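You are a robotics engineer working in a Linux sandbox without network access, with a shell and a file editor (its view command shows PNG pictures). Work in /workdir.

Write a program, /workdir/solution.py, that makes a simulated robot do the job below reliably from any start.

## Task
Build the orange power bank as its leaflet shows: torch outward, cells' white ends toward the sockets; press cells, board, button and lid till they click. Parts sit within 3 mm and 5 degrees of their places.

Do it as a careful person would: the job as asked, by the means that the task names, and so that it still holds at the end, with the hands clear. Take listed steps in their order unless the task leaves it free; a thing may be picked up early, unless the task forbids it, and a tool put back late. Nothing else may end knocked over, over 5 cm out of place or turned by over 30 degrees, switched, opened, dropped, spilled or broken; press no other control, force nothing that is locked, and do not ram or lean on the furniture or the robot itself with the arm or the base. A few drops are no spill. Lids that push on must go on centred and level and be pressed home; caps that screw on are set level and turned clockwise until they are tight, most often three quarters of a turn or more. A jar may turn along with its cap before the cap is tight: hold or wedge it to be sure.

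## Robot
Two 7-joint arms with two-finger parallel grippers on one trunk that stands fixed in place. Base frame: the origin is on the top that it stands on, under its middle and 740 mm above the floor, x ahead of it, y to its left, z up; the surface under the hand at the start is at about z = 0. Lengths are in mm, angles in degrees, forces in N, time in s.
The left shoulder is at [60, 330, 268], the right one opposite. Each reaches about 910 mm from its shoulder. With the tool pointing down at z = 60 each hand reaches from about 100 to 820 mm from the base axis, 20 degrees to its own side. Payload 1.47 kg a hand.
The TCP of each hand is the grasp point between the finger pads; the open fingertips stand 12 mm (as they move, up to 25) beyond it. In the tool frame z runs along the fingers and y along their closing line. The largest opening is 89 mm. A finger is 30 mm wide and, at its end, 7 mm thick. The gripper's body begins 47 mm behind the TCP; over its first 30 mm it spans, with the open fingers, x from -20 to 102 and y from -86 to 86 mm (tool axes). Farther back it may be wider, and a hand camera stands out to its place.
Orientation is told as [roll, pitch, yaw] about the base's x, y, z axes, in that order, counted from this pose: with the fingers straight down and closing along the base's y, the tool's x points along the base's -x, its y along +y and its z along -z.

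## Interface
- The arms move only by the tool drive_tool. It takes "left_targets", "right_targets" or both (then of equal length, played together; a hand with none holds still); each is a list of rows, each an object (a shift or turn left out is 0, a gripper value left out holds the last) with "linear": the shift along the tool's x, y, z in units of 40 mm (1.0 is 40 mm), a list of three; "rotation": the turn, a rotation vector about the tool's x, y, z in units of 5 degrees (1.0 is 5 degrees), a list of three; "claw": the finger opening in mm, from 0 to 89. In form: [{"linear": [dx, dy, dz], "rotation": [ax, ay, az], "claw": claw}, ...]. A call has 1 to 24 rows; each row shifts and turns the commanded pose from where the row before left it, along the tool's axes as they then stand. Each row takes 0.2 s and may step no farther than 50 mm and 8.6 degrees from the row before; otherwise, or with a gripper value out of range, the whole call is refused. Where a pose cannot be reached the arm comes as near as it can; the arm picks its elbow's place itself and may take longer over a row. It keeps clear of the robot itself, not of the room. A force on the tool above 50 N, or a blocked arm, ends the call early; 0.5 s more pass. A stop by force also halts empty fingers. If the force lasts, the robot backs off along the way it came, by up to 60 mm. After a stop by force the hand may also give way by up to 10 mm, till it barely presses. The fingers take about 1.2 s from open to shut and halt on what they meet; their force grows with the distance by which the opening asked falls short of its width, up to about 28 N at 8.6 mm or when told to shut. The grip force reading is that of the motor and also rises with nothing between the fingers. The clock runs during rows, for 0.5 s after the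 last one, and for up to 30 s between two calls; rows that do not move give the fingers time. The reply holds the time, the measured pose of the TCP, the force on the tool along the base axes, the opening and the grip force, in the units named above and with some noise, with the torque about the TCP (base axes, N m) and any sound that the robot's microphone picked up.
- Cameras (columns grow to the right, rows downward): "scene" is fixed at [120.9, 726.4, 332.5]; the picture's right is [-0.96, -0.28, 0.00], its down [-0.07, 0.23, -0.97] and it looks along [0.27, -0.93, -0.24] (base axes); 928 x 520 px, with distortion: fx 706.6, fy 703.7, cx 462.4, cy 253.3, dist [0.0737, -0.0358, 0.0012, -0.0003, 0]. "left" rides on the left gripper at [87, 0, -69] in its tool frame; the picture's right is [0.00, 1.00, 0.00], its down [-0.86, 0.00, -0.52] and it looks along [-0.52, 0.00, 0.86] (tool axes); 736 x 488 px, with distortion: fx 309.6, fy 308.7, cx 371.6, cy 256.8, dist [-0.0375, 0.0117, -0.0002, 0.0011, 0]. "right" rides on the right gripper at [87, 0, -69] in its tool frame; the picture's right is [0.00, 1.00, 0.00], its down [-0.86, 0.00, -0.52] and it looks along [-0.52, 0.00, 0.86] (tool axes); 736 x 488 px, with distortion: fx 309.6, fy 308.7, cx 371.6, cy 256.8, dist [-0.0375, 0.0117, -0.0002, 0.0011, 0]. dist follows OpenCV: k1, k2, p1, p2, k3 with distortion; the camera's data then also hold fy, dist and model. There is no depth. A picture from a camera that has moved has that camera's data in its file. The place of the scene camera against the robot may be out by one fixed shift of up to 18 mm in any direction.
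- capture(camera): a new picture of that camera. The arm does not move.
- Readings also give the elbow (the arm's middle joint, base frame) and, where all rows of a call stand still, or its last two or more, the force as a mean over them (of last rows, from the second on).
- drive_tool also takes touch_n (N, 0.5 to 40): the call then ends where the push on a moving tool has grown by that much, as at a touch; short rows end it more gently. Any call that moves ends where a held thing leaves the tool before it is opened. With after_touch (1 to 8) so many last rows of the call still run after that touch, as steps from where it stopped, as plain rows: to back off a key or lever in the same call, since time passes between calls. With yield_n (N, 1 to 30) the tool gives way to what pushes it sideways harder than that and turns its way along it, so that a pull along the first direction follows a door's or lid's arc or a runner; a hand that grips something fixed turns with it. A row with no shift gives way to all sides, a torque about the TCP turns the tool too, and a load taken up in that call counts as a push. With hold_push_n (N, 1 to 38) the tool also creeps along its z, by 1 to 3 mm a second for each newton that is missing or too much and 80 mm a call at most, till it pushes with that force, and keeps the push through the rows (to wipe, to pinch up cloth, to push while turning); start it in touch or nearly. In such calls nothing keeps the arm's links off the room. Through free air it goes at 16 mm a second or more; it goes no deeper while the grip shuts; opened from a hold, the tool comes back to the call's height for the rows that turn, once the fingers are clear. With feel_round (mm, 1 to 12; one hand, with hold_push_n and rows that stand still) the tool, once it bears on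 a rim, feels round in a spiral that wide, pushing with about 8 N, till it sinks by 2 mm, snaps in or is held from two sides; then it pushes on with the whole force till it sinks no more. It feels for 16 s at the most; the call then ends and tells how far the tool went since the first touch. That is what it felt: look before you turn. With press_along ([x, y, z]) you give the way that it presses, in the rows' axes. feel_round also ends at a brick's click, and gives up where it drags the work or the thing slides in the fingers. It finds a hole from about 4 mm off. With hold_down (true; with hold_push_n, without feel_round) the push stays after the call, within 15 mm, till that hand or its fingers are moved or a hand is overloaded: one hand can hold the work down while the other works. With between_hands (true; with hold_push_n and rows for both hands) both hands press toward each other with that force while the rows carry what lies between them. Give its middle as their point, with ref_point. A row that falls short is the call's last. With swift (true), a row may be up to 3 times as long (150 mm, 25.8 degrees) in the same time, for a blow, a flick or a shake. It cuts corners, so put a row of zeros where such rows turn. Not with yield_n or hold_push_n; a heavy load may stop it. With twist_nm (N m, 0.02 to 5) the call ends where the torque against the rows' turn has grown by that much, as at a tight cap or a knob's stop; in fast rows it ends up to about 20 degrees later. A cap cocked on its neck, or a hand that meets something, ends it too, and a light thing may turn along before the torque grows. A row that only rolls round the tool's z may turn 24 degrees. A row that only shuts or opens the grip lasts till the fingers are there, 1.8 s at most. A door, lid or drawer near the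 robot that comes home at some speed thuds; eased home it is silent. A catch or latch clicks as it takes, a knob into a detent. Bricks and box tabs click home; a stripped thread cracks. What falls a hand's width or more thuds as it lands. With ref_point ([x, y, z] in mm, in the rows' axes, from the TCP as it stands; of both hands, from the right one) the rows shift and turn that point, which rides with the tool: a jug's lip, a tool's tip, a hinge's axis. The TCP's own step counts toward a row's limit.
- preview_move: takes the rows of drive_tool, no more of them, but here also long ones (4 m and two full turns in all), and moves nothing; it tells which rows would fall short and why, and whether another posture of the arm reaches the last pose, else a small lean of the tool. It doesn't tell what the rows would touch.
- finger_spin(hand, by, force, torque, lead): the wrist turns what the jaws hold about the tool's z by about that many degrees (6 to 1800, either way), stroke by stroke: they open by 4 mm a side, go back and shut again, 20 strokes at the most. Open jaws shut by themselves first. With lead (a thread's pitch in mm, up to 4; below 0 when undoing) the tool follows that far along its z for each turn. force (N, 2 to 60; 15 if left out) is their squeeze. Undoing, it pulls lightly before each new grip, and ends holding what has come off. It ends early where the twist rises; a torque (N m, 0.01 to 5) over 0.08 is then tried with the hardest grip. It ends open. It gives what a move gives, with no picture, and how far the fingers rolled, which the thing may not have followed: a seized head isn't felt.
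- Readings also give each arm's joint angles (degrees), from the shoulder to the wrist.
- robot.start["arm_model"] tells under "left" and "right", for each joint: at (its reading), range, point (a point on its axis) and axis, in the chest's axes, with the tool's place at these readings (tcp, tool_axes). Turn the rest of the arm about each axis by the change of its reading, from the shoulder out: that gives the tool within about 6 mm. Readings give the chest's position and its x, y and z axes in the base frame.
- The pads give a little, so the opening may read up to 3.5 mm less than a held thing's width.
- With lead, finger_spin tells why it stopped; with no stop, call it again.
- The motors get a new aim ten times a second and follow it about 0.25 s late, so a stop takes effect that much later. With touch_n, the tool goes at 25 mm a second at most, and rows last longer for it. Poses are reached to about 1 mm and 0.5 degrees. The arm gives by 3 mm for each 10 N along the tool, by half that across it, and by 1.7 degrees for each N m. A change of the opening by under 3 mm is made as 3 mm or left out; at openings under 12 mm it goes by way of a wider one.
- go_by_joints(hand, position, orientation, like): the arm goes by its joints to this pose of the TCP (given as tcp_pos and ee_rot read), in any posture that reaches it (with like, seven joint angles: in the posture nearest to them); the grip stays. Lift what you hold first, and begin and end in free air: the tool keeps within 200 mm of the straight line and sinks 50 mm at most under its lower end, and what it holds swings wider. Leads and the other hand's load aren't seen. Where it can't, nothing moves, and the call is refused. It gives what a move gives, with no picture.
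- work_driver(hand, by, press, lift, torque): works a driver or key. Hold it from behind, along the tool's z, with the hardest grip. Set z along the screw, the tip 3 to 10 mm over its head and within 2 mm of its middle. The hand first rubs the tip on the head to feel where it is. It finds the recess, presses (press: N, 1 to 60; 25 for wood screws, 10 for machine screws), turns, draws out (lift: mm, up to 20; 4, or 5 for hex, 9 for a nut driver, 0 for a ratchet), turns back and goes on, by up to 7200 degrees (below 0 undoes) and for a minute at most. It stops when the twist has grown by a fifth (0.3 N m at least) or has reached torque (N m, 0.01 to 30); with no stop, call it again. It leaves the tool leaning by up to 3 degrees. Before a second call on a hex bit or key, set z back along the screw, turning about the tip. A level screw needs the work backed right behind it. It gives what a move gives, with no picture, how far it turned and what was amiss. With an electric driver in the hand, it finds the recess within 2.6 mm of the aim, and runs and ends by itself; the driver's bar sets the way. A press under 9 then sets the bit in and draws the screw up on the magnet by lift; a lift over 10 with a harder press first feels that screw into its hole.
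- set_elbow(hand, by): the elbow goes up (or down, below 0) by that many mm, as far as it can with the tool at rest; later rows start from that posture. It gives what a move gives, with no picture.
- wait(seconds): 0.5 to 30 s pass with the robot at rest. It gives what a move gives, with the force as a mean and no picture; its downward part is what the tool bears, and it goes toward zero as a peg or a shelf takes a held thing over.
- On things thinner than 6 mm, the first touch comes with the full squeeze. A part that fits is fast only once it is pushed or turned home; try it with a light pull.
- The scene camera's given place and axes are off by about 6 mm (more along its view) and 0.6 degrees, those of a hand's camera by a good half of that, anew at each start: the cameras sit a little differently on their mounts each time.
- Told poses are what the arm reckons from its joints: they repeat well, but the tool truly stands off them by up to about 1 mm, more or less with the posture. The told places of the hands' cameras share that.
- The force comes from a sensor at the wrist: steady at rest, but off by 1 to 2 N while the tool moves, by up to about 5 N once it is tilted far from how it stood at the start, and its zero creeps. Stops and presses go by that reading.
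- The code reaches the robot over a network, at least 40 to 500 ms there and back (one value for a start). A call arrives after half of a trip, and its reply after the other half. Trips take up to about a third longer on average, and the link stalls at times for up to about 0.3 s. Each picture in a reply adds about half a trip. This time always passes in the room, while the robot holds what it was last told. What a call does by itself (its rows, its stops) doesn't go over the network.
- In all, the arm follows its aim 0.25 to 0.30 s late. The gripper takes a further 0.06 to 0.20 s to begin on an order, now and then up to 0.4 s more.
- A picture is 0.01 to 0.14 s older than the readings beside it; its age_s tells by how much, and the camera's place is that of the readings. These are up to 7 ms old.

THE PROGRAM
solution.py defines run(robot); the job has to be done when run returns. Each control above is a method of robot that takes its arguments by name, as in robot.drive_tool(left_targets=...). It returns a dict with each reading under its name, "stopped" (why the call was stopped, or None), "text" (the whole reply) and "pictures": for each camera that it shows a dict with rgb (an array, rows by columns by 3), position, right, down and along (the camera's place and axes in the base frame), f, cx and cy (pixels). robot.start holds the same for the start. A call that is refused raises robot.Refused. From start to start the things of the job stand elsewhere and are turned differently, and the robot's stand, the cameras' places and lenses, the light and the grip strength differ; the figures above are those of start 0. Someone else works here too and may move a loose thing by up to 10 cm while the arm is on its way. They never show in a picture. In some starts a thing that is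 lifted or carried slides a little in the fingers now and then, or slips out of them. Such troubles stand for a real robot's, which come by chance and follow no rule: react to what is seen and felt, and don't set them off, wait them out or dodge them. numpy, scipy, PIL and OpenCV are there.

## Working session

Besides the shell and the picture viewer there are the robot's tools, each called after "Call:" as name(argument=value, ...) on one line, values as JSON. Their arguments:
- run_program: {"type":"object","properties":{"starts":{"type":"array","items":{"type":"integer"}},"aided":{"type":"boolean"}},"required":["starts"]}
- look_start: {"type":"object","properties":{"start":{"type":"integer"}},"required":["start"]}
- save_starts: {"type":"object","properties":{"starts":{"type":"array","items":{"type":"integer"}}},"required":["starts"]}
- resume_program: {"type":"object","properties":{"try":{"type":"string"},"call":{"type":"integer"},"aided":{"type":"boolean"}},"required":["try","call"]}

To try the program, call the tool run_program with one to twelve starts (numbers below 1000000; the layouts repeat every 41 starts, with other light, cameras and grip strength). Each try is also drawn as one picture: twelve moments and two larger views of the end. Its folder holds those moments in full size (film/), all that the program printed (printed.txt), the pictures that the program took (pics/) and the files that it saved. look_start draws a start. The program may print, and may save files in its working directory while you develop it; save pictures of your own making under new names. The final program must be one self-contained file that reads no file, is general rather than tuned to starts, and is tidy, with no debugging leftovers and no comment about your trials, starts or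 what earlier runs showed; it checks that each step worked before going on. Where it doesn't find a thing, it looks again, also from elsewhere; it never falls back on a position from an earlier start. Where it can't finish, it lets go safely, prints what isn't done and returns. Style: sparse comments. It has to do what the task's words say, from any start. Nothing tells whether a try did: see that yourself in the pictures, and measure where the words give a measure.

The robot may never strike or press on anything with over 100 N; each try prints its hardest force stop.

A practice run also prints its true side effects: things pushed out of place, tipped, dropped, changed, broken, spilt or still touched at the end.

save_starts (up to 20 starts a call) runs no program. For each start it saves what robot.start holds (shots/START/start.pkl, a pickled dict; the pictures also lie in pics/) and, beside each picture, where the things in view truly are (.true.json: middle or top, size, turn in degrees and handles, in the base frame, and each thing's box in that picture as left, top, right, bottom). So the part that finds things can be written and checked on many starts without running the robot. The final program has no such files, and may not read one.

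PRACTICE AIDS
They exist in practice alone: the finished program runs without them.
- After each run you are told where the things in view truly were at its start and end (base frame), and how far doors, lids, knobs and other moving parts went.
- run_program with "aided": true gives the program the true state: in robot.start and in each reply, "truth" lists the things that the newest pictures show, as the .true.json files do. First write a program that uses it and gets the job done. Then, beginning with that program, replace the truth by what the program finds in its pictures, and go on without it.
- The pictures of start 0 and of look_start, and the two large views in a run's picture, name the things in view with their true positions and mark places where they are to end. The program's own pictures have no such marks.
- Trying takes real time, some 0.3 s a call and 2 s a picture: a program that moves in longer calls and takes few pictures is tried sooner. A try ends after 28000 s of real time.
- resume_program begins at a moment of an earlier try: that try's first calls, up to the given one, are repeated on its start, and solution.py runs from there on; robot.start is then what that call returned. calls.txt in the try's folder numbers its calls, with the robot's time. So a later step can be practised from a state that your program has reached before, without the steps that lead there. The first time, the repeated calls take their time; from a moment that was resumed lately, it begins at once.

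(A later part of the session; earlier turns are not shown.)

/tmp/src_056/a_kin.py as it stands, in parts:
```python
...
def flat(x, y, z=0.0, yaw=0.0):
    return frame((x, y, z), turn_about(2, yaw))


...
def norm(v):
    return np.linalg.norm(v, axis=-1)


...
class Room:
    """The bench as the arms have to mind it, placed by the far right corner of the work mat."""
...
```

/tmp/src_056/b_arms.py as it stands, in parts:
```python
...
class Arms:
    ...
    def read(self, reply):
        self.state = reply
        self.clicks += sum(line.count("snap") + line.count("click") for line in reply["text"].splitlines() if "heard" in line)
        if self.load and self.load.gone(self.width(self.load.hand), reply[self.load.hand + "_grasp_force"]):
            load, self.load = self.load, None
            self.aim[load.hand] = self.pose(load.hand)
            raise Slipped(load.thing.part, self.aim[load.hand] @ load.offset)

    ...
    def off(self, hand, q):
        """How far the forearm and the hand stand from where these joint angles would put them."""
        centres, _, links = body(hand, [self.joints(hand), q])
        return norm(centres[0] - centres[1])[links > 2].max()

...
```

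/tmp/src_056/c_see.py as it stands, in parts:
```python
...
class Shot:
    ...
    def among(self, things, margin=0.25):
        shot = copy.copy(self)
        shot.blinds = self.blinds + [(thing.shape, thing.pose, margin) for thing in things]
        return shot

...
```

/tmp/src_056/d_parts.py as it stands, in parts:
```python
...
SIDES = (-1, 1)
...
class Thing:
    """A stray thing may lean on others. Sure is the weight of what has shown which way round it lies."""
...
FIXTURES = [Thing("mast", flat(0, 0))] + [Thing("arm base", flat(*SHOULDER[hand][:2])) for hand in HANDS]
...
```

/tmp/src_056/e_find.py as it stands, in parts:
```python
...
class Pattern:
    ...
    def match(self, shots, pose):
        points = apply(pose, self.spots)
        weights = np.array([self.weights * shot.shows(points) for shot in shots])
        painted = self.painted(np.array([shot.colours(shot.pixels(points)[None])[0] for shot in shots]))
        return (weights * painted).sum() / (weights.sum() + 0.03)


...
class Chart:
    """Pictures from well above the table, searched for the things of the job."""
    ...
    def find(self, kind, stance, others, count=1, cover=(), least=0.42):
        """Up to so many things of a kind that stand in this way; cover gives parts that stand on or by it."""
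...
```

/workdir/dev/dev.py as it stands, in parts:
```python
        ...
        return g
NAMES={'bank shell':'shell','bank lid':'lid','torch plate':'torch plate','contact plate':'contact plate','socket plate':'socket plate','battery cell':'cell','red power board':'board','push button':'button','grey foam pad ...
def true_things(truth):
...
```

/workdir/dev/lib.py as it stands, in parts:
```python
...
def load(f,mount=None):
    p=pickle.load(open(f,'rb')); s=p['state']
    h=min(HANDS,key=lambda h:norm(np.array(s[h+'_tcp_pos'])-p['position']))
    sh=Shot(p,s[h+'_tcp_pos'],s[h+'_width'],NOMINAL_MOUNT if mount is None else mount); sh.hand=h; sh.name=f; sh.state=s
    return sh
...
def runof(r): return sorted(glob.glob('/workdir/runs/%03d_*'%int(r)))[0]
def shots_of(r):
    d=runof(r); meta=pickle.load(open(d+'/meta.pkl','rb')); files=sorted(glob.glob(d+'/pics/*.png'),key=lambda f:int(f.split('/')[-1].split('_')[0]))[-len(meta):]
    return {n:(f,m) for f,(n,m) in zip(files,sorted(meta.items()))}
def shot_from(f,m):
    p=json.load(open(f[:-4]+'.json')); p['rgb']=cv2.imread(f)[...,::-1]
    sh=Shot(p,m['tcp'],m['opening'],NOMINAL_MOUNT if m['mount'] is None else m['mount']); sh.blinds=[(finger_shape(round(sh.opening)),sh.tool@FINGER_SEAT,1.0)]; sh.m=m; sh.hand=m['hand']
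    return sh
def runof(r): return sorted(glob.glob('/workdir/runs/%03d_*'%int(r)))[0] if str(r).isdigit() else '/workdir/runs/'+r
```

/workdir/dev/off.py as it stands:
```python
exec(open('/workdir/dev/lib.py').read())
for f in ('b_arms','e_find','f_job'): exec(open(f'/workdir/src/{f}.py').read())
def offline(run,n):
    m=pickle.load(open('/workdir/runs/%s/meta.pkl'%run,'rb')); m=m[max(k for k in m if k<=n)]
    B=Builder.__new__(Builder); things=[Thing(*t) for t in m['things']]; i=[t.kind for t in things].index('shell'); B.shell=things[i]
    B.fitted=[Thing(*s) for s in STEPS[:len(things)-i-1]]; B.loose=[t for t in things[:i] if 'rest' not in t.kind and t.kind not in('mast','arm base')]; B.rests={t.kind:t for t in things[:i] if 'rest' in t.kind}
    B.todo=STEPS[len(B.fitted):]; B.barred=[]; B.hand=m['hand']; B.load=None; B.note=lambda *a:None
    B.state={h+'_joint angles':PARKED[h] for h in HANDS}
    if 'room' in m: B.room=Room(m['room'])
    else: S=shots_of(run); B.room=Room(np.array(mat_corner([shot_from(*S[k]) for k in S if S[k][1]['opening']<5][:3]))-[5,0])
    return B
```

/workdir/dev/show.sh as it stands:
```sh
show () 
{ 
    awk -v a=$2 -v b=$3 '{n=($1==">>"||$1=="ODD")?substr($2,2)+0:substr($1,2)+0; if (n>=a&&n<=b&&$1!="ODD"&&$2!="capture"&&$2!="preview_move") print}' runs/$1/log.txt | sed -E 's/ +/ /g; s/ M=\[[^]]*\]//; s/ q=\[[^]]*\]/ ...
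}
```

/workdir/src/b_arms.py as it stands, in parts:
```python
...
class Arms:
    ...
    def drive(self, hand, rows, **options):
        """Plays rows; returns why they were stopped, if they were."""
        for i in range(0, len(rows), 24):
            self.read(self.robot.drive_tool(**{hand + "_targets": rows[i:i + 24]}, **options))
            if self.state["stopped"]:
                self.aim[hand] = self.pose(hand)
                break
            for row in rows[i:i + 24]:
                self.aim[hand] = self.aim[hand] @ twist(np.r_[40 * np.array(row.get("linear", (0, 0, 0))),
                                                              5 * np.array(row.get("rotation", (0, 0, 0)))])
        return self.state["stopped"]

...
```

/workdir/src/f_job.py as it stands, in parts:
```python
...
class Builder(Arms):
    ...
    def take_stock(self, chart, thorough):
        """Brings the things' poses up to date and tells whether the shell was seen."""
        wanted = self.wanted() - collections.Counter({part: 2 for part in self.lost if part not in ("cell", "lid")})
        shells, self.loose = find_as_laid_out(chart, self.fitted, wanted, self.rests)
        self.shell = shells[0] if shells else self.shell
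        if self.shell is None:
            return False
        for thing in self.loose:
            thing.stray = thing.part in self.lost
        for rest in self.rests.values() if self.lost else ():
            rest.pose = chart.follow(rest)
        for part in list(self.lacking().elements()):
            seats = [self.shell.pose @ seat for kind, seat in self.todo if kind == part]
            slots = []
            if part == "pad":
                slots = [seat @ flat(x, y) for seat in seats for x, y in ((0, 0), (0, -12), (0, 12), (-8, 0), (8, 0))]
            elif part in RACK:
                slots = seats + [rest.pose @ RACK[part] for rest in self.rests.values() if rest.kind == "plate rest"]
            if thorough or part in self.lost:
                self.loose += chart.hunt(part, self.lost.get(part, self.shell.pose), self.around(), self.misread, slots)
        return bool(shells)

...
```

```bash
cd /workdir && . dev/show.sh; grep -n "STEP" runs/056_start125/log.txt | head -12; n=$(grep "STEP 7" runs/056_start125/log.txt | head -1 | sed -E 's/>> #([0-9]+).*/\1/'); W=170 show 056_start125 $n $((n+175)) | grep -v -E "^#[0-9]+ (wait|go_by)" | sed -E 's/ r=\[[^]]*\]//; s/drive_tool //' | head -150
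```

```text
175:>> #107 ==== STEP 1 contact plate real 248s
227:>> #146 ==== STEP 2 socket plate real 297s
279:>> #184 ==== STEP 3 cell real 344s
332:>> #223 ==== STEP 4 cell real 411s
383:>> #260 ==== STEP 5 cell real 468s
437:>> #300 ==== STEP 6 cell real 522s
492:>> #341 ==== STEP 7 board real 582s
1149:>> #824 ==== STEP 8 button real 1727s
1295:>> #935 ==== STEP 9 pad real 1837s
1336:>> #965 ==== STEP 10 pad real 1875s
1384:>> #1001 ==== STEP 11 lid real 1921s
#341 left {} t=532.5 p=[153.3, -134.3, 88.7] F=[0.3, -0.7, -0.4] w=0.0 g=20.5
>> #341 ==== STEP 7 board real 582s
>> #341 plan board left cost 55 price 0 [ 435.46 -191.14] lift 0.0
#342 left {} t=534.8 p=[153.3, -134.3, 88.3] F=[0.2, -0.7, -0.2] w=42.9 g=0.0
>> #350 sight board [-0.24 -0.54 -0.37 -0. -0. 0.29] 0.96 | true-fit [0.1 0.1 0.4] -0 tilt 0
>> #350 way board 2.05 [np.float64(-1.12)]
#351 left {} t=546.5 p=[434.7, -190.3, 62.2] F=[0.3, -0.6, -0.1] w=42.9 g=0.0
#352 left {'touch_n': 5} t=549.1 p=[434.3, -190.6, 40.9] F=[0.4, -0.6, 0.0] w=42.9 g=0.2
#353 left {} t=550.8 p=[434.6, -190.6, 39.8] F=[0.3, -0.8, 0.2] w=31.4 g=23.5
>> #353 shut board [-0.16 -0.1 0.41 -0. -0.1 -0.11] (31.4, 23.5, array([ 0.3, -0.8, 0.2])) 
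#354 left {} t=552.6 p=[434.8, -190.5, 58.7] F=[0.2, -0.8, -0.4] w=31.4 g=23.7
#355 left {} t=553.8 p=[434.5, -190.1, 82.4] F=[0.2, -0.8, -0.2] w=31.4 g=23.7
>> #356 SLIDE board [-0.53 0.15 3.9 0. ] w 31.1
#358 left {} t=558.2 p=[132.7, -183.0, 79.5] F=[0.3, -0.6, -0.2] w=31.1 g=22.9
>> #360 load board [-0.04 -0.01 -1.83 -0. -0.88 0. ] 0.75 | true-fit [ 0.4 -0.4 -1.4] 0 tilt 3
>> #360 shell [ 0.44 -0.23 0.22 -0.01 0. 0.02] 0.96 | true-fit [ 0.6 -0.4 -0.5] 0 tilt 0
#361 left {} t=561.5 p=[132.9, -183.4, 54.6] F=[0.1, -0.6, 0.0] w=31.1 g=23.3
>> #363 shell [ 0.11 0.27 0.26 -0.01 0.01 0.01] 0.97 | true-fit [ 0.4 -0.3 -0.7] 0 tilt 0
#364 left {'touch_n': 4} t=564.8 p=[132.6, -183.5, 43.9] F=[0.2, -0.6, -0.1] w=31.1 g=23.0
#365 left {'touch_n': 4} t=566.3 p=[132.8, -183.6, 41.9] F=[0.3, -0.5, 0.3] w=31.1 g=23.1 ["stopped in row 4 (left hand): the force on the
>> #365 down board [-0.05 -0.04 -3.8 0. 0. -0.08] -1.5 
#366 left {} t=567.5 p=[132.5, -183.2, 46.9] F=[0.1, -0.7, 0.0] w=31.1 g=23.4
#367 left {} t=568.5 p=[132.8, -183.0, 55.0] F=[0.2, -0.8, -0.2] w=31.1 g=22.9
>> #369 shell [-0.02 -0.08 -0.1 -0.01 -0.02 -0.09] 0.98 | true-fit [-0.6 -0.3 -0.6] 0 tilt 0
#370 left {'touch_n': 4} t=571.9 p=[132.8, -183.2, 44.3] F=[0.1, -0.5, -0.1] w=31.1 g=23.1
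#371 left {'touch_n': 4} t=573.4 p=[132.8, -183.6, 42.1] F=[0.0, -0.8, 0.7] w=31.1 g=22.8 ["stopped in row 4 (left hand): the force on the
>> #371 down board [-0.07 0.16 -4.1 0. 0.1 -0.18] -1.5 
#372 left {} t=574.6 p=[132.6, -183.3, 46.6] F=[0.2, -0.8, 0.0] w=31.1 g=23.2
#373 left {} t=575.5 p=[132.8, -183.5, 54.3] F=[-0.1, -0.5, -0.3] w=31.1 g=23.6
>> #375 shell [ 0.31 -0.11 -0.12 -0.01 0. 0.01] 0.98 | true-fit [-0.4 -0. -0.5] 0 tilt 0
#376 left {'touch_n': 4} t=579.1 p=[133.0, -185.4, 43.0] F=[0.3, -0.9, 0.1] w=31.1 g=23.1 ["stopped in row 5 (left hand): the force on the
>> #376 down board [-0.3 0.78 -5.13 0. 0. -0.17] -1.5 
#377 left {} t=580.1 p=[132.8, -184.5, 46.8] F=[0.1, -0.9, -0.2] w=31.1 g=23.8
#378 left {} t=581.9 p=[132.9, -183.7, 80.6] F=[0.2, -0.9, -0.2] w=31.1 g=23.3
>> #380 load board [-0.13 -0. -1.69 -0. -0.8 0. ] 0.75 | true-fit [ 0.2 -0. -1.2] 0 tilt 3
>> #380 shell [ 1.52 0.06 0.07 -0.01 -0.01 0.29] 0.96 | true-fit [-0.2 0.5 -0.6] 0 tilt 0
#381 left {} t=585.1 p=[133.1, -184.7, 55.2] F=[0.1, -0.9, -0.1] w=31.1 g=22.5
>> #383 shell [-0.02 0.15 0.06 -0.01 0.02 0.02] 0.97 | true-fit [-0.3 0.5 -0.6] 0 tilt 0
#384 left {'touch_n': 4} t=588.2 p=[133.1, -184.8, 51.3] F=[0.3, -0.9, -0.1] w=31.1 g=22.9 ["stopped in row 4 (left hand): the force on th
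>> #384 down board [ -0.59 0.18 -13.29 0. 0. 0.14] -1.5 
#385 left {} t=589.2 p=[133.3, -184.5, 54.8] F=[0.1, -0.7, -0.3] w=31.1 g=23.1
#386 left {} t=590.2 p=[133.3, -184.5, 54.7] F=[0.3, -0.8, -0.3] w=31.1 g=23.3
>> #388 shell [ 0.03 -0.15 0.08 -0.01 0.03 0. ] 0.96 | true-fit [-0.2 0.5 -0.7] 0 tilt 0
#389 left {'touch_n': 4} t=593.5 p=[134.3, -184.5, 44.4] F=[0.0, -0.7, -0.1] w=31.1 g=22.9
#390 left {} t=594.7 p=[134.5, -185.7, 47.9] F=[0.3, -0.8, -0.4] w=31.1 g=22.8
#391 left {'touch_n': 4} t=596.1 p=[134.4, -185.7, 44.3] F=[0.0, -0.6, -0.1] w=31.1 g=23.2
#392 left {} t=597.2 p=[134.2, -186.0, 49.0] F=[-0.2, -1.1, -0.1] w=31.1 g=23.2
#393 left {'touch_n': 4} t=598.6 p=[133.5, -185.5, 44.2] F=[0.1, -0.9, -0.2] w=31.1 g=23.4
#394 left {'touch_n': 4} t=600.4 p=[133.5, -185.7, 42.3] F=[0.0, -0.5, 0.6] w=31.1 g=23.3 ["stopped in row 5 (left hand): the force on the
>> #394 down board [-0.18 -0.32 -4.21 0.1 0.1 -0.36] -1.5 
#395 left {} t=601.6 p=[133.5, -185.4, 46.7] F=[0.1, -0.9, -0.3] w=31.1 g=23.2
#396 left {} t=602.7 p=[133.7, -184.4, 54.2] F=[0.0, -0.8, -0.3] w=31.1 g=23.3
>> #398 shell [ 0.31 0.32 -0.01 -0.01 0.01 0.25] 0.96 | true-fit [-0.4 -0.1 -0.7] -0 tilt 0
#399 left {'touch_n': 4} t=606.1 p=[132.8, -184.8, 43.7] F=[0.1, -0.8, -0.4] w=31.1 g=23.3
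#400 left {} t=607.3 p=[133.2, -185.7, 47.3] F=[0.3, -0.3, -0.1] w=31.1 g=22.6
#401 left {'touch_n': 4} t=608.7 p=[132.8, -185.3, 43.4] F=[0.3, 0.0, -0.4] w=31.1 g=23.2
#402 left {} t=609.9 p=[132.2, -186.0, 48.3] F=[0.0, -0.7, -0.2] w=31.1 g=23.0
#403 left {'touch_n': 4} t=611.2 p=[132.3, -185.6, 44.0] F=[0.3, -0.7, -0.3] w=31.1 g=23.3
#404 left {'touch_n': 4} t=612.6 p=[132.6, -185.6, 43.1] F=[0.0, -0.4, 0.3] w=31.1 g=23.3 ["stopped in row 3 (left hand): the force on the 
>> #404 down board [ 0.07 0.55 -5.02 0. 0.1 -0.11] -1.5 
#405 left {} t=613.6 p=[132.3, -185.3, 47.5] F=[0.0, -0.8, -0.4] w=31.1 g=23.2
#406 left {} t=615.4 p=[134.5, -185.5, 80.9] F=[0.0, -0.9, -0.5] w=31.1 g=23.1
>> #408 load board [-0.21 -0. -1.68 0. -0.72 0. ] 0.87 | true-fit [-0.4 -0.2 -1.5] -0 tilt 3
>> #408 shell [-3.12 -1.88 -0.07 0.01 -0.01 -0.9 ] 0.97 | true-fit [-0.1 0.5 -0.6] -0 tilt 0
#409 left {} t=618.8 p=[131.7, -181.5, 54.8] F=[0.2, -0.9, -0.2] w=31.1 g=22.8
>> #411 shell [-0.18 0.1 -0.06 0.01 -0.02 0.02] 0.98 | true-fit [-0.3 0.3 -0.6] -0 tilt 0
#412 left {'touch_n': 4} t=622.1 p=[130.8, -183.8, 43.6] F=[0.0, -0.8, -0.2] w=31.1 g=22.9
#413 left {} t=623.2 p=[130.9, -184.4, 47.3] F=[0.2, -0.6, -0.3] w=31.1 g=23.2
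#414 left {'touch_n': 4} t=624.7 p=[131.0, -184.1, 43.2] F=[0.1, -0.5, -0.1] w=31.1 g=23.5
#415 left {'touch_n': 4} t=626.4 p=[131.0, -184.6, 42.0] F=[-0.1, -0.6, 0.6] w=31.1 g=23.2 ["stopped in row 5 (left hand): the force on t
>> #415 down board [-0.11 0.5 -4.04 0.1 0.2 0.01] -1.5 
#416 left {} t=627.6 p=[131.0, -184.5, 46.5] F=[-0.2, -0.7, -0.1] w=31.1 g=23.3
#417 left {} t=628.8 p=[131.9, -181.2, 54.9] F=[-0.2, -0.9, -0.2] w=31.1 g=22.9
>> #419 shell [ 2.58 0.12 0.08 -0. 0. 0.12] 0.98 | true-fit [ 0.1 -0.1 -0.7] -0 tilt 0
#420 left {'touch_n': 4} t=632.1 p=[131.6, -181.5, 43.9] F=[0.0, -0.8, 0.1] w=31.1 g=23.0
#421 left {} t=633.3 p=[132.0, -182.4, 48.1] F=[-0.1, -0.8, -0.3] w=31.1 g=23.6
#422 left {'touch_n': 4} t=634.7 p=[132.0, -182.3, 44.3] F=[0.0, -0.8, -0.3] w=31.1 g=23.2
#423 left {} t=635.9 p=[131.7, -182.2, 47.8] F=[0.0, -0.8, -0.3] w=31.1 g=23.3
#424 left {'touch_n': 4} t=637.2 p=[131.8, -182.0, 44.0] F=[0.0, -0.9, -0.1] w=31.1 g=23.2
#425 left {} t=638.4 p=[130.9, -182.1, 48.6] F=[-0.1, -0.8, -0.3] w=31.1 g=23.9
#426 left {'touch_n': 4} t=639.7 p=[130.8, -182.2, 43.8] F=[0.1, -0.7, -0.4] w=31.1 g=22.8
#427 left {'touch_n': 4} t=641.8 p=[130.9, -182.3, 40.0] F=[-0.1, -0.9, 0.1] w=31.1 g=23.4 ["stopped in row 7 (left hand): the force on t
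>> #427 down board [-0.09 -0.29 -1.96 0.1 0.2 0.13] -1.5 
#428 left {} t=643.6 p=[130.9, -182.5, 39.9] F=[-0.1, -0.8, -0.2] w=35.1 g=0.1
#429 left {} t=645.2 p=[131.1, -182.3, 54.2] F=[0.1, -0.7, -0.1] w=35.1 g=0.0
#430 left {} t=646.4 p=[131.0, -182.3, 82.1] F=[0.0, -0.7, 0.0] w=35.1 g=0.0
#431 left {} t=648.3 p=[131.0, -182.4, 82.1] F=[0.0, -0.8, 0.1] w=60.3 g=0.1
>> #433 shell [-4.79 -0.52 0.88 -0.01 -0.06 -0.29] 0.95 | true-fit [-0.3 0.1 -1.6] -0 tilt 0
>> #433 check board [ 1.73 0.46 -0.08 0.11 0.12 0.54] 0.93 | true-fit [ 0.2 0.1 -0.6] -1 tilt 0
>> #433 paint board 0.97
#435 left {} t=652.5 p=[131.0, -182.4, 82.0] F=[0.0, -0.7, -0.1] w=0.0 g=22.7
#436 left {} t=653.7 p=[131.7, -179.0, 63.4] F=[0.0, -0.9, 0.0] w=0.0 g=22.8
#437 left {'touch_n': 3} t=655.0 p=[131.6, -179.3, 53.5] F=[0.2, -0.6, 0.0] w=0.0 g=22.4
#438 left {'touch_n': 3} t=658.1 p=[131.5, -179.1, 42.6] F=[-0.1, -0.8, 0.5] w=0.0 g=22.8 ["stopped in row 11 (left hand): the force on t
>> #438 touch board [ 1.37 0.57 0.47 0.1 0.2 -0.46] [-0.1 -0.8 0.5] 
#439 left {} t=659.8 p=[131.4, -179.9, 42.5] F=[-0.3, 0.8, 4.3] w=0.0 g=21.4
#440 left {} t=661.1 p=[131.4, -181.2, 42.4] F=[0.5, 2.0, 8.9] w=0.0 g=22.3
#441 left {} t=662.5 p=[131.4, -181.3, 42.4] F=[0.7, 3.3, 12.3] w=0.0 g=21.9
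#442 left {} t=664.1 p=[131.3, -181.4, 42.3] F=[0.8, 2.8, 15.2] w=0.0 g=21.9
#443 left {} t=665.6 p=[131.3, -181.5, 42.3] F=[0.5, 4.3, 20.5] w=0.0 g=21.9
#444 left {} t=667.2 p=[131.3, -181.4, 42.2] F=[0.7, 4.6, 23.5] w=0.0 g=22.4
#445 left {} t=668.7 p=[131.3, -181.4, 42.2] F=[0.6, 5.1, 26.5] w=0.0 g=22.4
#446 left {} t=670.4 p=[131.3, -181.3, 42.1] F=[0.5, 6.8, 31.7] w=0.0 g=22.3
#447 left {} t=671.9 p=[131.3, -181.3, 42.1] F=[0.2, 7.3, 34.7] w=0.0 g=21.7
#448 left {} t=673.5 p=[131.3, -181.2, 42.0] F=[0.5, 7.4, 37.8] w=0.0 g=22.4
#449 left {} t=675.1 p=[131.3, -181.2, 42.0] F=[1.5, 8.9, 43.1] w=0.0 g=21.9
#450 left {} t=676.4 p=[131.3, -181.2, 42.0] F=[1.6, 8.0, 44.2] w=0.0 g=21.5
#451 left {} t=677.8 p=[131.2, -181.1, 42.0] F=[1.6, 8.1, 47.4] w=0.0 g=21.9
>> #451 pressed board [-0.65 0.66 1.07 -0.81 -1.8 -0.37] (array([ 1.6, 8.1, 47.4]), 0) 
#452 left {} t=680.6 p=[131.1, -179.0, 50.1] F=[-0.1, -0.8, -0.2] w=0.0 g=23.2
#453 left {} t=681.9 p=[131.1, -178.5, 86.3] F=[-0.1, -0.8, -0.2] w=0.0 g=22.6
#455 left {} t=683.3 p=[133.2, -171.2, 64.1] F=[0.0, -0.8, -0.1] w=0.0 g=22.6
#456 left {'touch_n': 3} t=684.6 p=[133.2, -170.7, 53.7] F=[0.0, -0.9, 0.2] w=0.0 g=22.2
#457 left {'touch_n': 3} t=687.4 p=[132.9, -171.2, 44.1] F=[0.0, -0.7, 0.5] w=0.0 g=22.7 ["stopped in row 10 (left hand): the force on th
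>> #457 touch board [ 1.39 0.45 -1.03 0.1 0.2 -0.46] [ 0. -0.7 0.5] 
#458 left {} t=689.0 p=[132.9, -171.5, 44.0] F=[-0.4, 0.9, 4.2] w=0.0 g=22.7
#459 left {} t=690.3 p=[132.6, -173.2, 43.5] F=[-0.7, 1.5, 7.5] w=0.0 g=22.8
#460 left {} t=691.7 p=[132.7, -173.5, 43.5] F=[-0.7, 1.2, 10.8] w=0.0 g=22.8
#461 left {} t=693.0 p=[132.5, -173.7, 43.1] F=[-0.8, 2.2, 15.4] w=0.0 g=22.2
#462 left {} t=694.6 p=[132.4, -174.0, 43.0] F=[0.0, 2.0, 18.4] w=0.0 g=22.7
#463 left {} t=696.1 p=[132.5, -174.4, 43.1] F=[-1.0, 2.0, 21.4] w=0.0 g=22.7
#464 left {} t=697.7 p=[132.6, -174.7, 43.0] F=[-1.2, 2.9, 26.3] w=0.0 g=22.7
#465 left {} t=699.3 p=[132.5, -174.9, 43.0] F=[0.3, 1.2, 28.6] w=0.0 g=22.1
#466 left {} t=700.9 p=[132.4, -174.8, 43.3] F=[-0.5, 1.1, 31.6] w=0.0 g=22.9
#467 left {} t=702.5 p=[132.5, -174.8, 43.3] F=[-0.7, 0.3, 35.8] w=0.0 g=22.3
#468 left {} t=704.0 p=[132.6, -174.9, 43.3] F=[-0.8, 0.3, 38.8] w=0.0 g=22.9
#469 left {} t=705.5 p=[132.5, -174.9, 43.3] F=[0.8, -0.4, 42.5] w=0.0 g=22.8
#470 left {} t=706.9 p=[132.5, -174.9, 43.3] F=[0.5, -1.5, 43.6] w=0.0 g=22.3
#471 left {} t=708.3 p=[132.4, -174.8, 43.3] F=[0.5, -1.5, 46.5] w=0.0 g=22.7
>> #471 pressed board [-2.24 0.64 -0.23 -1. -1.1 -0.16] (array([ 0.5, -1.5, 46.5]), 0) 
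#472 left {} t=711.2 p=[133.3, -171.1, 50.2] F=[0.2, -0.5, 0.0] w=0.0 g=23.1
#473 left {} t=712.6 p=[133.0, -171.4, 86.6] F=[0.3, -0.9, 0.3] w=0.0 g=22.6
#475 left {} t=714.1 p=[131.4, -183.3, 64.3] F=[0.4, -0.8, 0.3] w=0.0 g=22.4
#476 left {'touch_n': 3} t=715.5 p=[131.2, -183.1, 54.6] F=[0.3, -0.7, 0.1] w=0.0 g=22.3
#477 left {'touch_n': 3} t=717.8 p=[131.5, -183.7, 48.8] F=[0.3, -0.9, 0.6] w=0.0 g=21.6 ["stopped in row 8 (left hand): the force on the
>> #477 touch board [ 0.85 1.45 -5.73 0.1 0.1 -0.16] [ 0.3 -0.9 0.6] 
#478 left {} t=719.5 p=[131.2, -183.4, 85.3] F=[0.3, -0.7, 0.1] w=0.0 g=23.0
>> #478 again the board does not click
>> #478 plan board left cost 29 price 0 [ 130.68 -180.34] lift 0.0
#479 left {} t=721.8 p=[131.2, -183.5, 85.0] F=[0.3, -0.9, 0.0] w=42.9 g=0.0
>> #491 sight board [-1.17 0.31 -1.16 -0.46 -0.76 0.26] 0.92 | true-fit [-0.2 0.2 0.5] -0 tilt 0
>> #491 way board 2.01 [np.float64(-1.14)]
#492 left {} t=734.2 p=[131.4, -178.2, 59.4] F=[0.1, -0.6, 0.5] w=42.9 g=0.1
#493 left {'touch_n': 5} t=736.8 p=[131.1, -178.5, 37.8] F=[0.1, -0.7, 0.0] w=42.5 g=0.1
#494 left {} t=738.8 p=[131.1, -178.5, 38.0] F=[0.3, -0.8, 0.3] w=31.4 g=24.8
>> #494 shut board [-0.36 -0.47 -0.94 -0.06 0.26 0.2 ] (31.4, 24.8, array([ 0.3, -0.8, 0.3])) 
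#495 left {} t=740.5 p=[131.1, -178.6, 55.3] F=[0.2, -0.8, -2.5] w=31.4 g=24.5 ['heard: snap']
#496 left {} t=741.7 p=[131.4, -178.7, 80.3] F=[0.1, -0.8, -2.5] w=31.4 g=25.0
#499 left {} t=743.8 p=[130.3, -179.9, 80.9] F=[0.4, -1.0, -2.2] w=31.4 g=25.1
>> #501 load board [ 2.12 -0.01 1.22 0. 1.48 0. ] 0.62 | true-fit [ 0.2 2.4 -0.8] 1 tilt 1
```

```bash
cd /workdir && cat > dev/fr.py <<'E'
import glob,re,pickle,sys,numpy as np
rows={}
for d in sorted(glob.glob('/workdir/runs/0[45]*_start*')):
    try: L=open(d+'/log.txt').read().split('\n'); meta=pickle.load(open(d+'/meta.pkl','rb'))
    except Exception: continue
    n=0
    for l in L:
        m=re.match(r'#(\d+) ',l)
        if m: n=int(m[1])
        m=re.match(r'   find ([a-z ]+) ([\d.]+) ([\d.]+) \[(.*)\]',l)
        if m:
            k=m[1]; p=np.array(m[4].split(),float)
            nm={'pad rest':'pad rest','cell rest':'cell rest','shell':'bank shell','lid':'bank lid','cell':'battery cell','board':'power board','button':'push button'}.get(k,k)
            T=[t['centre'] for kk in meta if n-60<kk<=n for t in meta[kk]['truth'] if nm in t['name']]
            if not T: continue
            e=min(np.hypot(*(np.array(c)[:2]-p[:2])) for c in T)
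            rows.setdefault(k,[]).append((float(m[2]),float(m[3]),e,d[-12:]))
for k,r in rows.items():
    g=np.array([x[:2] for x in r if x[2]<6]); b=np.array([x[:2] for x in r if x[2]>=6]).reshape(-1,2)
    print(k,len(g),'good score',np.percentile(g[:,0],[0,5,50]).round(2),'share',np.percentile(g[:,1],[0,5,50]).round(2),'| bad',len(b))
    if k=='pad rest':
        print(sorted([x for x in r if x[2]<6],key=lambda x:x[1])[:12]); print(sorted([x for x in r if x[2]>=6],key=lambda x:-x[1]-x[0])[:12])
E
python3 dev/fr.py; ls runs | wc -l
```

```text
shell 511 good score [0.36 0.45 0.65] share [0.52 0.62 0.85] | bad 277
lid 461 good score [0.49 0.66 0.96] share [0.39 0.49 0.85] | bad 158
cell rest 553 good score [0.67 0.96 0.98] share [0.7  0.79 0.95] | bad 555
cell 623 good score [0.35 0.72 0.8 ] share [0.1  0.51 0.8 ] | bad 142
contact plate 219 good score [0.24 0.34 0.85] share [0.22 0.43 0.6 ] | bad 31
board 186 good score [0.54 0.64 0.82] share [0.55 0.61 0.9 ] | bad 0
button 323 good score [0.29 0.86 0.96] share [0.4  0.47 0.88] | bad 8
pad rest 331 good score [0.69 0.84 0.96] share [0.34 0.39 0.54] | bad 369
[(0.85, 0.34, np.float64(1.1618089343777573), 's/047_start5'), (0.84, 0.34, np.float64(1.4217243052012765), 's/047_start5'), (0.84, 0.35, np.float64(1.1065260954898675), 's/047_start5'), (0.85, 0.35, np.float64(1.0850345616615018), 's/047_start5'), (0.84, 0.35, np.float64(1.023132444994278), 's/047_start5'), (0.83, 0.35, np.float64(1.2205326705991693), 's/047_start5'), (0.82, 0.35, np.float64(1.3244244032786565), 's/047_start5'), (0.84, 0.35, np.float64(1.2515989773086196), 's/047_start5'), (0.83, 0.37, np.float64(1.136001760562006), 's/047_start5'), (0.83, 0.37, np.float64(2.0985947679340438), 's/047_start5'), (0.85, 0.37, np.float64(2.504495957273663), 's/047_start5'),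 (0.86, 0.38, np.float64(1.8506755523322014), 's/044_start5')]
[(0.86, 0.31, np.float64(664.3550617704361), '056_start101'), (0.79, 0.35, np.float64(68.314397457637), 's/044_start1'), (0.78, 0.36, np.float64(68.16821106644949), 's/044_start1'), (0.77, 0.36, np.float64(68.26680965154301), 's/044_start1'), (0.77, 0.35, np.float64(68.15560578558456), 's/044_start1'), (0.78, 0.34, np.float64(68.50159487194436), 's/044_start1'), (0.77, 0.35, np.float64(68.32254459547012), 's/044_start1'), (0.71, 0.41, np.float64(307.25279298974647), 's/047_start7'), (0.77, 0.34, np.float64(68.31953307802972), 's/044_start1'), (0.71, 0.4, np.float64(306.8010405784179), 's/047_start7'), (0.77, 0.33, np.float64(57.39785448951901), 's/044_start1'), (0.78, 0.32, np.float64(57.56783563761975), 's/044_start1')]
socket plate 42 good score [0.78 0.93 0.97] share [0.25 0.63 0.7 ] | bad 38
176
```

```bash
cd /workdir && cat src/c_see.py | sed -n 1,286p
```

```text
# ---------------------------------------------------------------- shapes

class Solid:
    """A convex prism: an anticlockwise outline drawn out along one axis."""

    def __init__(self, outline, low, high, axis=2, paint="orange", smooth=False):
        outline, n = np.asarray(outline, float), len(outline)
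        order = np.argsort([(axis + 1) % 3, (axis + 2) % 3, axis])
        side = unit(np.roll(outline, -1, 0) - outline)
        self.corners = np.vstack([np.c_[outline, np.full(n, h)] for h in (low, high)])[:, order]
        self.normals = np.vstack([np.c_[side[:, 1], -side[:, 0], np.zeros(n)], -UP, UP])[:, order]
        self.offsets = (self.corners @ self.normals.T).max(0)
        self.paint = paint
        self.edges = []
        for i in range(n):
            j = (i + 1) % n
            self.edges += [(i, j, i, n, False), (n + i, n + j, i, n + 1, False), (j, n + j, i, j, smooth)]

    def moved(self, T):
        solid = copy.copy(self)
        solid.corners, solid.normals = apply(T, self.corners), self.normals @ T[:3, :3].T
        solid.offsets = (solid.corners @ solid.normals.T).max(0)
        return solid


def box(x, y, z, paint="orange"):
    (x0, x1), (y0, y1) = sorted(x), sorted(y)
    return Solid([(x0, y0), (x1, y0), (x1, y1), (x0, y1)], min(z), max(z), 2, paint)


def drum(radius, span, axis, paint, centre=(0, 0), sides=24):
    a = np.linspace(0, 2 * np.pi, sides, endpoint=False)
    return Solid(radius * np.c_[np.cos(a), np.sin(a)] + centre, *sorted(span), axis, paint, smooth=True)


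def slab(u, v, cut, span, axis, paint, facets=1):
    """A rectangle with its corners cut or rounded, drawn out along an axis."""
    outline = []
    for k, centre in enumerate([(u[1] - cut, v[1] - cut), (u[0] + cut, v[1] - cut), (u[0] + cut, v[0] + cut), (u[1] - cut, v[0] + cut)]):
        a = np.radians(90 * k + np.linspace(0, 90, facets + 1))
        outline += list(centre + cut * np.c_[np.cos(a), np.sin(a)])
    return Solid(outline, *sorted(span), axis, paint, smooth=facets > 1)


class Shape:
    """Solids, with points along those of their edges that can show. Blinds only hide."""

    def __init__(self, solids, spacing=2.0, blinds=()):
        self.solids = solids
        every = list(solids) + list(blinds)
        self.normals = np.vstack([s.normals for s in every])
        self.offsets = np.concatenate([s.offsets for s in every])
        self.firsts = np.cumsum([0] + [len(s.offsets) for s in every[:-1]])
        self.corners = np.vstack([s.corners for s in solids])
        self.hull = np.vstack([s.corners for s in every])
        rows, base = [], 0
        for k, s in enumerate(solids):
            for a, b, f, g, smooth in s.edges:
                count = max(1, int(round(norm(s.corners[a] - s.corners[b]) / spacing)))
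                rows += [(base + a, base + b, self.firsts[k] + f, self.firsts[k] + g, smooth, k, (i + 0.5) / count) for i in range(count)]
            base += len(s.corners)
        rows = np.array(rows)
        a, b, f, g = rows[:, :4].astype(int).T
        points = self.corners[a] + rows[:, 6:] * (self.corners[b] - self.corners[a])
        beside = [self.distance(points + 0.08 * (p * self.normals[f] + q * self.normals[g])) < 0 for p, q in ((1, -1), (-1, 1), (1, 1))]
        keep = ~np.any(beside, 0)
        self.ends, self.share, self.points = np.c_[a, b][keep], rows[keep, 6:], points[keep]
        self.tangents = unit(self.corners[b] - self.corners[a])[keep]
        self.faces = np.stack([self.normals[f], self.normals[g]], 1)[keep]
        self.smooth = rows[keep, 4] > 0
        self.paints = np.array([s.paint for s in solids])[rows[keep, 5].astype(int)]

    def distance(self, points):
        return np.maximum.reduceat(points @ self.normals.T - self.offsets, self.firsts, 1).min(1)

    def hides(self, eye, points, margin=-0.05):
        """Whether the shape, grown by the margin, stands between the eye and each point."""
        out = (points @ self.normals.T - self.offsets - margin).astype(np.float32)
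        rate = ((eye - points) @ self.normals.T).astype(np.float32)
        rate[rate == 0] = 1e-6
        t = -out / rate
        enter = np.maximum.reduceat(np.where(rate < 0, t, 0), self.firsts, 1)
        leave = np.minimum.reduceat(np.where(rate > 0, t, 1), self.firsts, 1)
        return (enter < leave).any(1)


# ---------------------------------------------------------------- cameras

NOMINAL_MOUNT = frame((86.8, 0, -68.8), turn_about(1, -31.15) @ turn_about(2, 90))


def sample(image, uv):
    grid = uv.reshape(len(uv), -1, 2).astype(np.float32)
    return cv2.remap(image, grid, None, cv2.INTER_LINEAR, borderMode=cv2.BORDER_REPLICATE).reshape(uv.shape[:-1] + (3,))


class Shot:
    """A hand camera's picture, with the tool's pose and opening as it was taken."""

    def __init__(self, picture, tcp, opening, mount):
        self.rgb = np.asarray(picture["rgb"], np.float32)
        axes = Rotation.from_matrix(np.array([picture[k] for k in ("right", "down", "along")], float).T).as_matrix()
        self.tool = frame(tcp, axes @ NOMINAL_MOUNT[:3, :3].T)
        self.camera = self.tool @ mount
        self.opening = opening
        self.focal = np.array([picture["f"], picture.get("fy", picture["f"])], float)
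        self.centre = np.array([picture["cx"], picture["cy"]], float)
        self.dist = np.array(picture.get("dist", np.zeros(5)), float)
        self.size = np.array(self.rgb.shape[1::-1])
        self.blinds = []

    def among(self, things, margin=0.25):
        shot = copy.copy(self)
        shot.blinds = self.blinds + [(thing.shape, thing.pose, margin) for thing in things]
        return shot

    def pixels(self, points):
        c = (points - self.camera[:3, 3]) @ self.camera[:3, :3]
        x, y = np.moveaxis(np.clip(c[..., :2] / np.maximum(c[..., 2:], 1), -2.5, 2.5), -1, 0)
        k1, k2, p1, p2, k3 = self.dist
        r = np.minimum(x * x + y * y, 3)
        gain = 1 + r * (k1 + r * (k2 + r * k3))
        return np.stack([x * gain + 2 * p1 * x * y + p2 * (r + 2 * x * x),
                         y * gain + p1 * (r + 2 * y * y) + 2 * p2 * x * y], -1) * self.focal + self.centre

    def colours(self, uv):
        return sample(self.rgb, uv)

    def shows(self, points):
        uv = self.pixels(points)
        seen = ((uv > 4) & (uv < self.size - 5)).all(1)
        for shape, pose, margin in self.blinds:
            back = inv(pose)
            seen[seen] = ~shape.hides(apply(back, self.camera[:3, 3]), apply(back, points[seen]), margin)
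        return seen


# ---------------------------------------------------------------- fitting

HUES = {"orange": (50, 17), "red": (27, 15), "yellow": (80, 16), "green": (168, 24), "blue": (258, 17), "mat": (220, 18)}

TONES = {"chalk": (75, 110, 900, 999), "foam": (45, 60, 100, 125), "soot": (-9, 0, 55, 75)}  # greys, where the mat shows 90


def ramp(value, low, high):
    return np.clip((value - low) / (high - low), 0, 1)


def likeness(rgb, paint):
    """How well colours go with a paint, from 0 to 1, in light or shade."""
    r, g, b = np.moveaxis(rgb, -1, 0)
    total = r + g + b + 30
    u, v = (r - g) / total, ((r + g) / 2 - b) / total
    chroma = np.hypot(u, v)
    if paint in HUES:
        hue, spread = HUES[paint]
        return ramp(chroma, 0.06, 0.13) * ramp(np.abs(wrap(np.degrees(np.arctan2(v, u)) - hue)), 1.3 * spread, 0.7 * spread)
    if paint == "black":
        return ramp(total, 260, 150)
    if paint in TONES:
        return ramp(chroma, 0.16, 0.09) * np.interp(rgb.mean(-1), TONES[paint], (0, 1, 1, 0))
    return ramp(chroma, 0.16, 0.09) if paint in ("white", "grey") else np.ones_like(total)


def visible_edges(shot, shape, pose):
    """The edge points in view: their indices, pixels, outward normals and whether they are on the outline."""
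    eye = apply(inv(pose), shot.camera[:3, 3])
    sight = unit(eye - shape.points)
    facing = (shape.faces * sight[:, None]).sum(2)
    rim = facing.min(1) <= 0
    index = np.flatnonzero((facing.max(1) > 0) & (rim | ~shape.smooth) & (np.abs((sight * shape.tangents).sum(1)) < 0.95))
    index = index[~shape.hides(eye, shape.points[index])]
    index = index[shot.shows(apply(pose, shape.points[index]))]
    points = shape.points[index]
    side = unit(np.cross(sight[index], shape.tangents[index]))
    side *= np.where((side * shape.faces[index].sum(1)).sum(1) < 0, -1, 1)[:, None]
    uv, ahead, aside = (shot.pixels(apply(pose, p)) for p in (points, points + 0.1 * shape.tangents[index], points + 0.1 * side))
    normal = unit(ahead - uv)[:, ::-1] * [1, -1]
    normal *= np.where((normal * (aside - uv)).sum(1) < 0, -1, 1)[:, None]
    return index, uv, normal, rim[index] & ~shape.hides(eye, eye + 3 * (points + 0.7 * side - eye))


def edge_evidence(shot, shape, pose, reach):
    """Per edge point: how it moves across its edge with the pose, and places and strengths of edges near it."""
    index, uv, normal, outline = visible_edges(shot, shape, pose)
    keep = outline | (shape.paints[index] != "black")
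    index, uv, normal, outline = index[keep], uv[keep], normal[keep], outline[keep]
    steps = np.arange(-reach - 2, reach + 2.1, 0.5)
    if len(index) < 4:
        return np.zeros((0, 6)), *np.zeros((2, 0, len(steps) - 8)), np.zeros(0)
    along = normal[:, None, None, ::-1] * [1, -1] * np.arange(-2.5, 3)[:, None]
    colours = shot.colours(uv[:, None, None] + steps[:, None, None] * normal[:, None, None] + along).mean(2)
    slope = norm(colours[:, 2:] - colours[:, :-2])
    left, mid, right = slope[:, 2:-4], slope[:, 3:-3], slope[:, 4:-2]
    top = (mid > left) & (mid >= right)
    places = steps[4:-4] + top * 0.25 * (left - right) / np.minimum(left - 2 * mid + right, -1e-9)
    inside, outside = colours[:, :-8], colours[:, 8:]
    contrast = (0.6 * mid + 0.15 * norm(outside - inside)) / (colours[:, 4:-4].mean(2) + 30)
    lighter = (inside - outside).sum(2) / ((inside + outside).sum(2) + 60)
    fitting = np.ones(top.shape)
    for paint in set(shape.paints[index]):
        rows = shape.paints[index] == paint
        near, far = likeness(inside[rows], paint), likeness(outside[rows], paint)
        if paint == "black":
            step = near * ramp(-lighter[rows], 0, 0.1)
        elif paint == "white":
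            step = near * np.maximum(ramp(lighter[rows], -0.02, 0.08), 1 - far)
        else:
            step = near * (1 - (0.75 if paint in HUES else 0.3) * far)
        fitting[rows] = np.where(outline[rows, None], step, np.maximum(near, far))
    strength = top * contrast ** 2 / (contrast ** 2 + 0.1 ** 2) * (0.08 + 0.92 * fitting)
    moved = [shot.pixels(apply(pose @ twist(0.01 * d), shape.points[index])) for d in np.eye(6)]
    return ((np.array(moved) - uv) * normal).sum(2).T / 0.01, places, strength, np.where(outline, 1.0, 0.5)


def best_offset(J, strength, weight, sigma, reach):
    """Searches the prior's range for the twist that brings most points onto edges."""
    rng = np.random.default_rng(1)
    leverage = (J @ np.linalg.inv(J.T @ J / len(J) + np.diag(1 / sigma ** 2)) * J).sum(1)
    some = np.argsort(rng.uniform(size=len(J)) / (leverage + 1e-6))[:300]
    weight = weight * (leverage + 0.5) ** (0.8 if len(J) <= 300 else 0.4)
    J, strength, weight = J[some], strength[some], weight[some]
    tries = np.vstack([np.zeros(6), 1.2 * sigma * rng.normal(size=(900, 6))])
    blur = max(reach / 6, 1.5)
    while True:
        kernel = np.exp(-0.5 * (np.arange(-6 * blur, 6 * blur + 0.1) / (2 * blur)) ** 2)
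        spread = ndimage.grey_dilation(np.log(strength + 1e-3), structure=np.log(kernel)[None], mode="constant", cval=-9)
        cell = np.clip(np.rint(2 * (tries @ J.T + reach)), 0, strength.shape[1] - 1).astype(int)
        score = np.exp(spread)[np.arange(len(J)), cell] @ weight / weight.sum() - 0.006 * ((tries / sigma) ** 2).sum(1)
        best = tries[np.argsort(-score)[:30]]
        if blur <= 1.0:
            return best[0]
        jitter = np.linalg.cholesky(np.linalg.inv(J.T @ J / len(J) / (0.6 * blur) ** 2 + np.diag(4 / sigma ** 2)))
        tries = np.vstack([best, np.repeat(best, 15, 0) + rng.normal(size=(450, 6)) @ jitter.T])
        blur = max(1.0, np.round(1.3 * blur) / 2)


def outline_misfit(shot, shape, pose):
    """How badly a shape's outline suits a picture, whatever its exact place in it."""
    J, places, strength, weight = edge_evidence(shot, shape, pose, 3)
    rows = (weight == 1) & (strength.max(1) > 0.3)
    if rows.sum() < 20:
        return 1.0
    A, offsets = np.c_[J[rows][:, [0, 1, 2, 5]], np.ones(rows.sum())], places[rows, strength[rows].argmax(1)]
    miss = np.zeros(len(A))
    for _ in range(3):
        trust = 1 / np.hypot(1, 2 * miss)
        miss = offsets - A @ np.linalg.lstsq(A * trust[:, None], offsets * trust, rcond=None)[0]
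    return np.log1p((miss / 0.3) ** 2).mean()


def fit(views, guess, sigma, search=True):
    """The pose near the guess whose edges suit the (shot, shape) views best, and the share of edges found.

    sigma says how far off the guess may be, along and about its own axes."""
    sigma, x = np.array(sigma, float), np.zeros(6)
    reach, share = 3, 0.0
    if search:
        J = np.vstack([edge_evidence(shot, shape, guess, 0)[0] for shot, shape in views])
        reach = int(np.clip(2.5 * np.percentile(norm(J * sigma), 80), 4, 40)) if len(J) else 4
    for stage in range(4):
        found = [edge_evidence(shot, shape, guess @ twist(x), reach) for shot, shape in views]
        J, places, strength, weight = (np.concatenate(part) for part in zip(*found))
        if len(J) < 8:
            return guess, 0.0
        if search and stage == 0:
            x, reach = best_offset(J, strength, weight, sigma, reach), 4
            continue
        trust = np.concatenate([np.full(len(f[0]), min(1.0, 70 / max(len(f[0]), 1))) for f in found])
        step = np.zeros(6)
        for blur in ((1.6, 1.3, 1.1), (1.2, 1.0, 0.9), (0.9, 0.8, 0.8))[max(stage - 1, 0)]:
            pull = strength * np.exp(-0.5 * ((places - (J @ step)[:, None]) / blur) ** 2)
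            total = pull.sum(1)
            w = trust * total / (total + 0.3)
            target = (pull * places).sum(1) / (total + 1e-9)
            step = np.linalg.solve((J.T * w) @ J + np.diag(1 / sigma ** 2), (J.T * w) @ target - x / sigma ** 2)
        x = x + step
        share = ramp(total, 0.05, 0.4) @ weight / weight.sum()
    return guess @ twist(x), share


def fit_lengthwise(views, guess, sigma):
    """A long thing's sides suit it however far it has slid, so a poor fit is tried again from either end."""
    pose, share = fit(views, guess, sigma)
    rivals = [fit(views, guess @ flat(shift, 0), sigma) for shift in (-7, 7) if share < 0.87]
    return max([(pose, share)] + [rival for rival in rivals if rival[1] > share + 0.1], key=lambda found: found[1])
```

```bash
cd /workdir && cat dev/h3.py; ls dev; grep -c "stock" runs/056_start98/log.txt; grep "stock" runs/056_start98/log.txt
```

```text
# h3.py run part n0 n1 lastx lasty : hunt offline on the survey pictures between two calls
exec(open('/workdir/dev/off.py').read())
run,part,n0,n1=sys.argv[1],sys.argv[2],int(sys.argv[3]),int(sys.argv[4]); last=flat(float(sys.argv[5]),float(sys.argv[6]))
S=shots_of(run); shots=[shot_from(*S[n]).among(FIXTURES,2.0) for n in S if n0<=n<=n1]
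B=offline(run,n1+10); C=Chart(shots,B.room); C.note=lambda *a:print(a[1],'%.2f %.2f'%a[2:4],a[4][:3,3],'tilt %.0f'%tilt_of(a[4]))
B.loose=[t for t in B.loose if t.part!=part or part=='cell']
t0=time.time(); B.fitted=B.fitted[:int(sys.argv[7])] if len(sys.argv)>7 else B.fitted; r=C.hunt(part,last,B.around(),[],[B.shell.pose@s@flat(0,y) for k,s in STEPS[len(B.fitted):] if k==part=='pad' for y in (-12,0,12)]); print('->',[(t.kind,t.pose[:3,3],yaw_of(t.pose)) for t in r],time.time()-t0)
b1.py
base.py
body0.py
bundle.py
cam0.py
clr.py
dbg.py
dev.py
drift.py
e1.py
e10.py
e11.py
e12.py
e2.py
e3.py
e4.py
e5.py
e6.py
e7.py
e8.py
e9.py
ed.py
elb.py
embed.py
f1.py
f2.py
f3.py
f4.py
f5.py
f6.py
f7.py
f8.py
fr.py
g1.py
g2.py
h1.py
h2.py
h3.py
h4.py
h5.py
hd.py
k1.py
k2.py
kin0.py
l1.py
lb.py
lib.py
lift.py
loadst.py
mc.py
mounts.pkl
n.sh
off.py
p1.py
p2.py
p3.py
p4.py
p5.py
p6.py
pb.py
q1.py
reach.py
ref.py
ref2.py
ref3.py
s.py
sb.py
shellerr.py
shellfit.pkl
show.sh
sum.sh
sv.py
sv1.py
truth.py
v.py
wall.py
x1.py
x2.py
x3.py
x4.py
x5.py
x6.py
xp.py
2
>> #38 stock 3 1 {'torch plate': 1}
>> #50 stock 7 1 {}
```

```bash
cd /workdir && cat > dev/pr.py <<'E'
exec(open('/workdir/dev/off.py').read())
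import re
COVER=[Thing('pad',flat(0,31*s,13)) for s in SIDES]
for run in sys.argv[1:]:
    L=open(runof(run)+'/log.txt').read().split('\n'); S=shots_of(run)
    st=[(int(m[1]),int(m[2])) for l in L for m in [re.match(r'>> #(\d+) stock (\d+)',l)] if m]
    for n,c in st[:1]+st[1:][-1:]:
        ks=[k for k in S if k<=n][-c:]; shots=[shot_from(*S[k]).among(FIXTURES,2.0) for k in ks]
        T=[t for k in ks for t in S[k][1]['truth'] if 'pad rest' in t['name']]
        if not T: continue
        pads=len({tuple(np.round(t['centre'],-1)) for k in ks for t in S[k][1]['truth'] if 'foam pad' in t['name'] and norm(np.array(t['centre'])-T[0]['centre'])<40})
        C=Chart(shots,Room(S[ks[-1]][1]['room'])); out=run+' #%d pads %d'%(n,pads)
        for cover in ((),COVER):
            r=[]; C.note=lambda w,k,a,b,c: r.append('%.2f/%.2f/%.0f'%(a,b,norm(c[:2,3]-T[0]['centre'][:2])))
            C.find('pad rest',flat(0,0),FIXTURES+[t for t in [Thing(*t) for t in S[min(k for k in S if k>n)][1]['things']] if t.kind in('shell','lid','cell rest','board rest','plate rest')],1,cover=cover); out+=' | '+' '.join(r)
        print(out,flush=True)
E
timeout 560 python3 dev/pr.py 056_start98 056_start99 056_start101 056_start125 056_start126 047_start5 047_start7 044_start1 044_start5 053_start82 053_start83 053_start84 053_start85 053_start86 053_start87 053_start88 054_start92 054_start93
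```

```text
056_start98 #38 pads 3 | 0.78/0.52/3 0.60/0.19/316 | 0.79/0.84/4 0.57/0.33/315
056_start98 #50 pads 3 | 0.96/0.50/2 0.78/0.22/153 | 0.96/0.75/3 0.74/0.46/153
056_start99 #38 pads 3 | 0.88/0.38/514 0.59/0.28/63 | 0.67/0.54/512 0.57/0.38/63
056_start99 #329 pads 3 | 0.80/0.50/1 0.58/0.14/532 | 0.80/0.83/2 0.45/0.15/531
056_start101 #27 pads 3 | 0.96/0.60/0 0.54/0.21/180 | 0.96/0.90/1 0.45/0.32/179
056_start101 #323 pads 3 | 0.96/0.61/0 0.86/0.31/664 | 0.96/0.88/0 0.43/0.34/433
056_start125 #26 pads 3 | 0.94/0.52/1 0.52/0.27/269 | 0.95/0.87/0 0.50/0.38/110
056_start125 #764 pads 3 | 0.94/0.60/1 0.50/0.23/285 | 0.94/0.95/1 0.46/0.16/236
056_start126 #44 pads 3 | 0.87/0.15/9 0.61/0.07/464 | 0.87/0.74/2 0.50/0.08/462Traceback (most recent call last):
  File "/workdir/dev/pr.py", line 15, in <module>
    C.find('pad rest',flat(0,0),FIXTURES+[t for t in [Thing(*t) for t in S[min(k for k in S if k>n)][1]['things']] if t.kind in('shell','lid','cell rest','board rest','plate rest')],1,cover=cover); out+=' | '+' '.join(r)
                                                                           ~~~^^^^^^^^^^^^^^^^^^^^^
ValueError: min() iterable argument is empty
```

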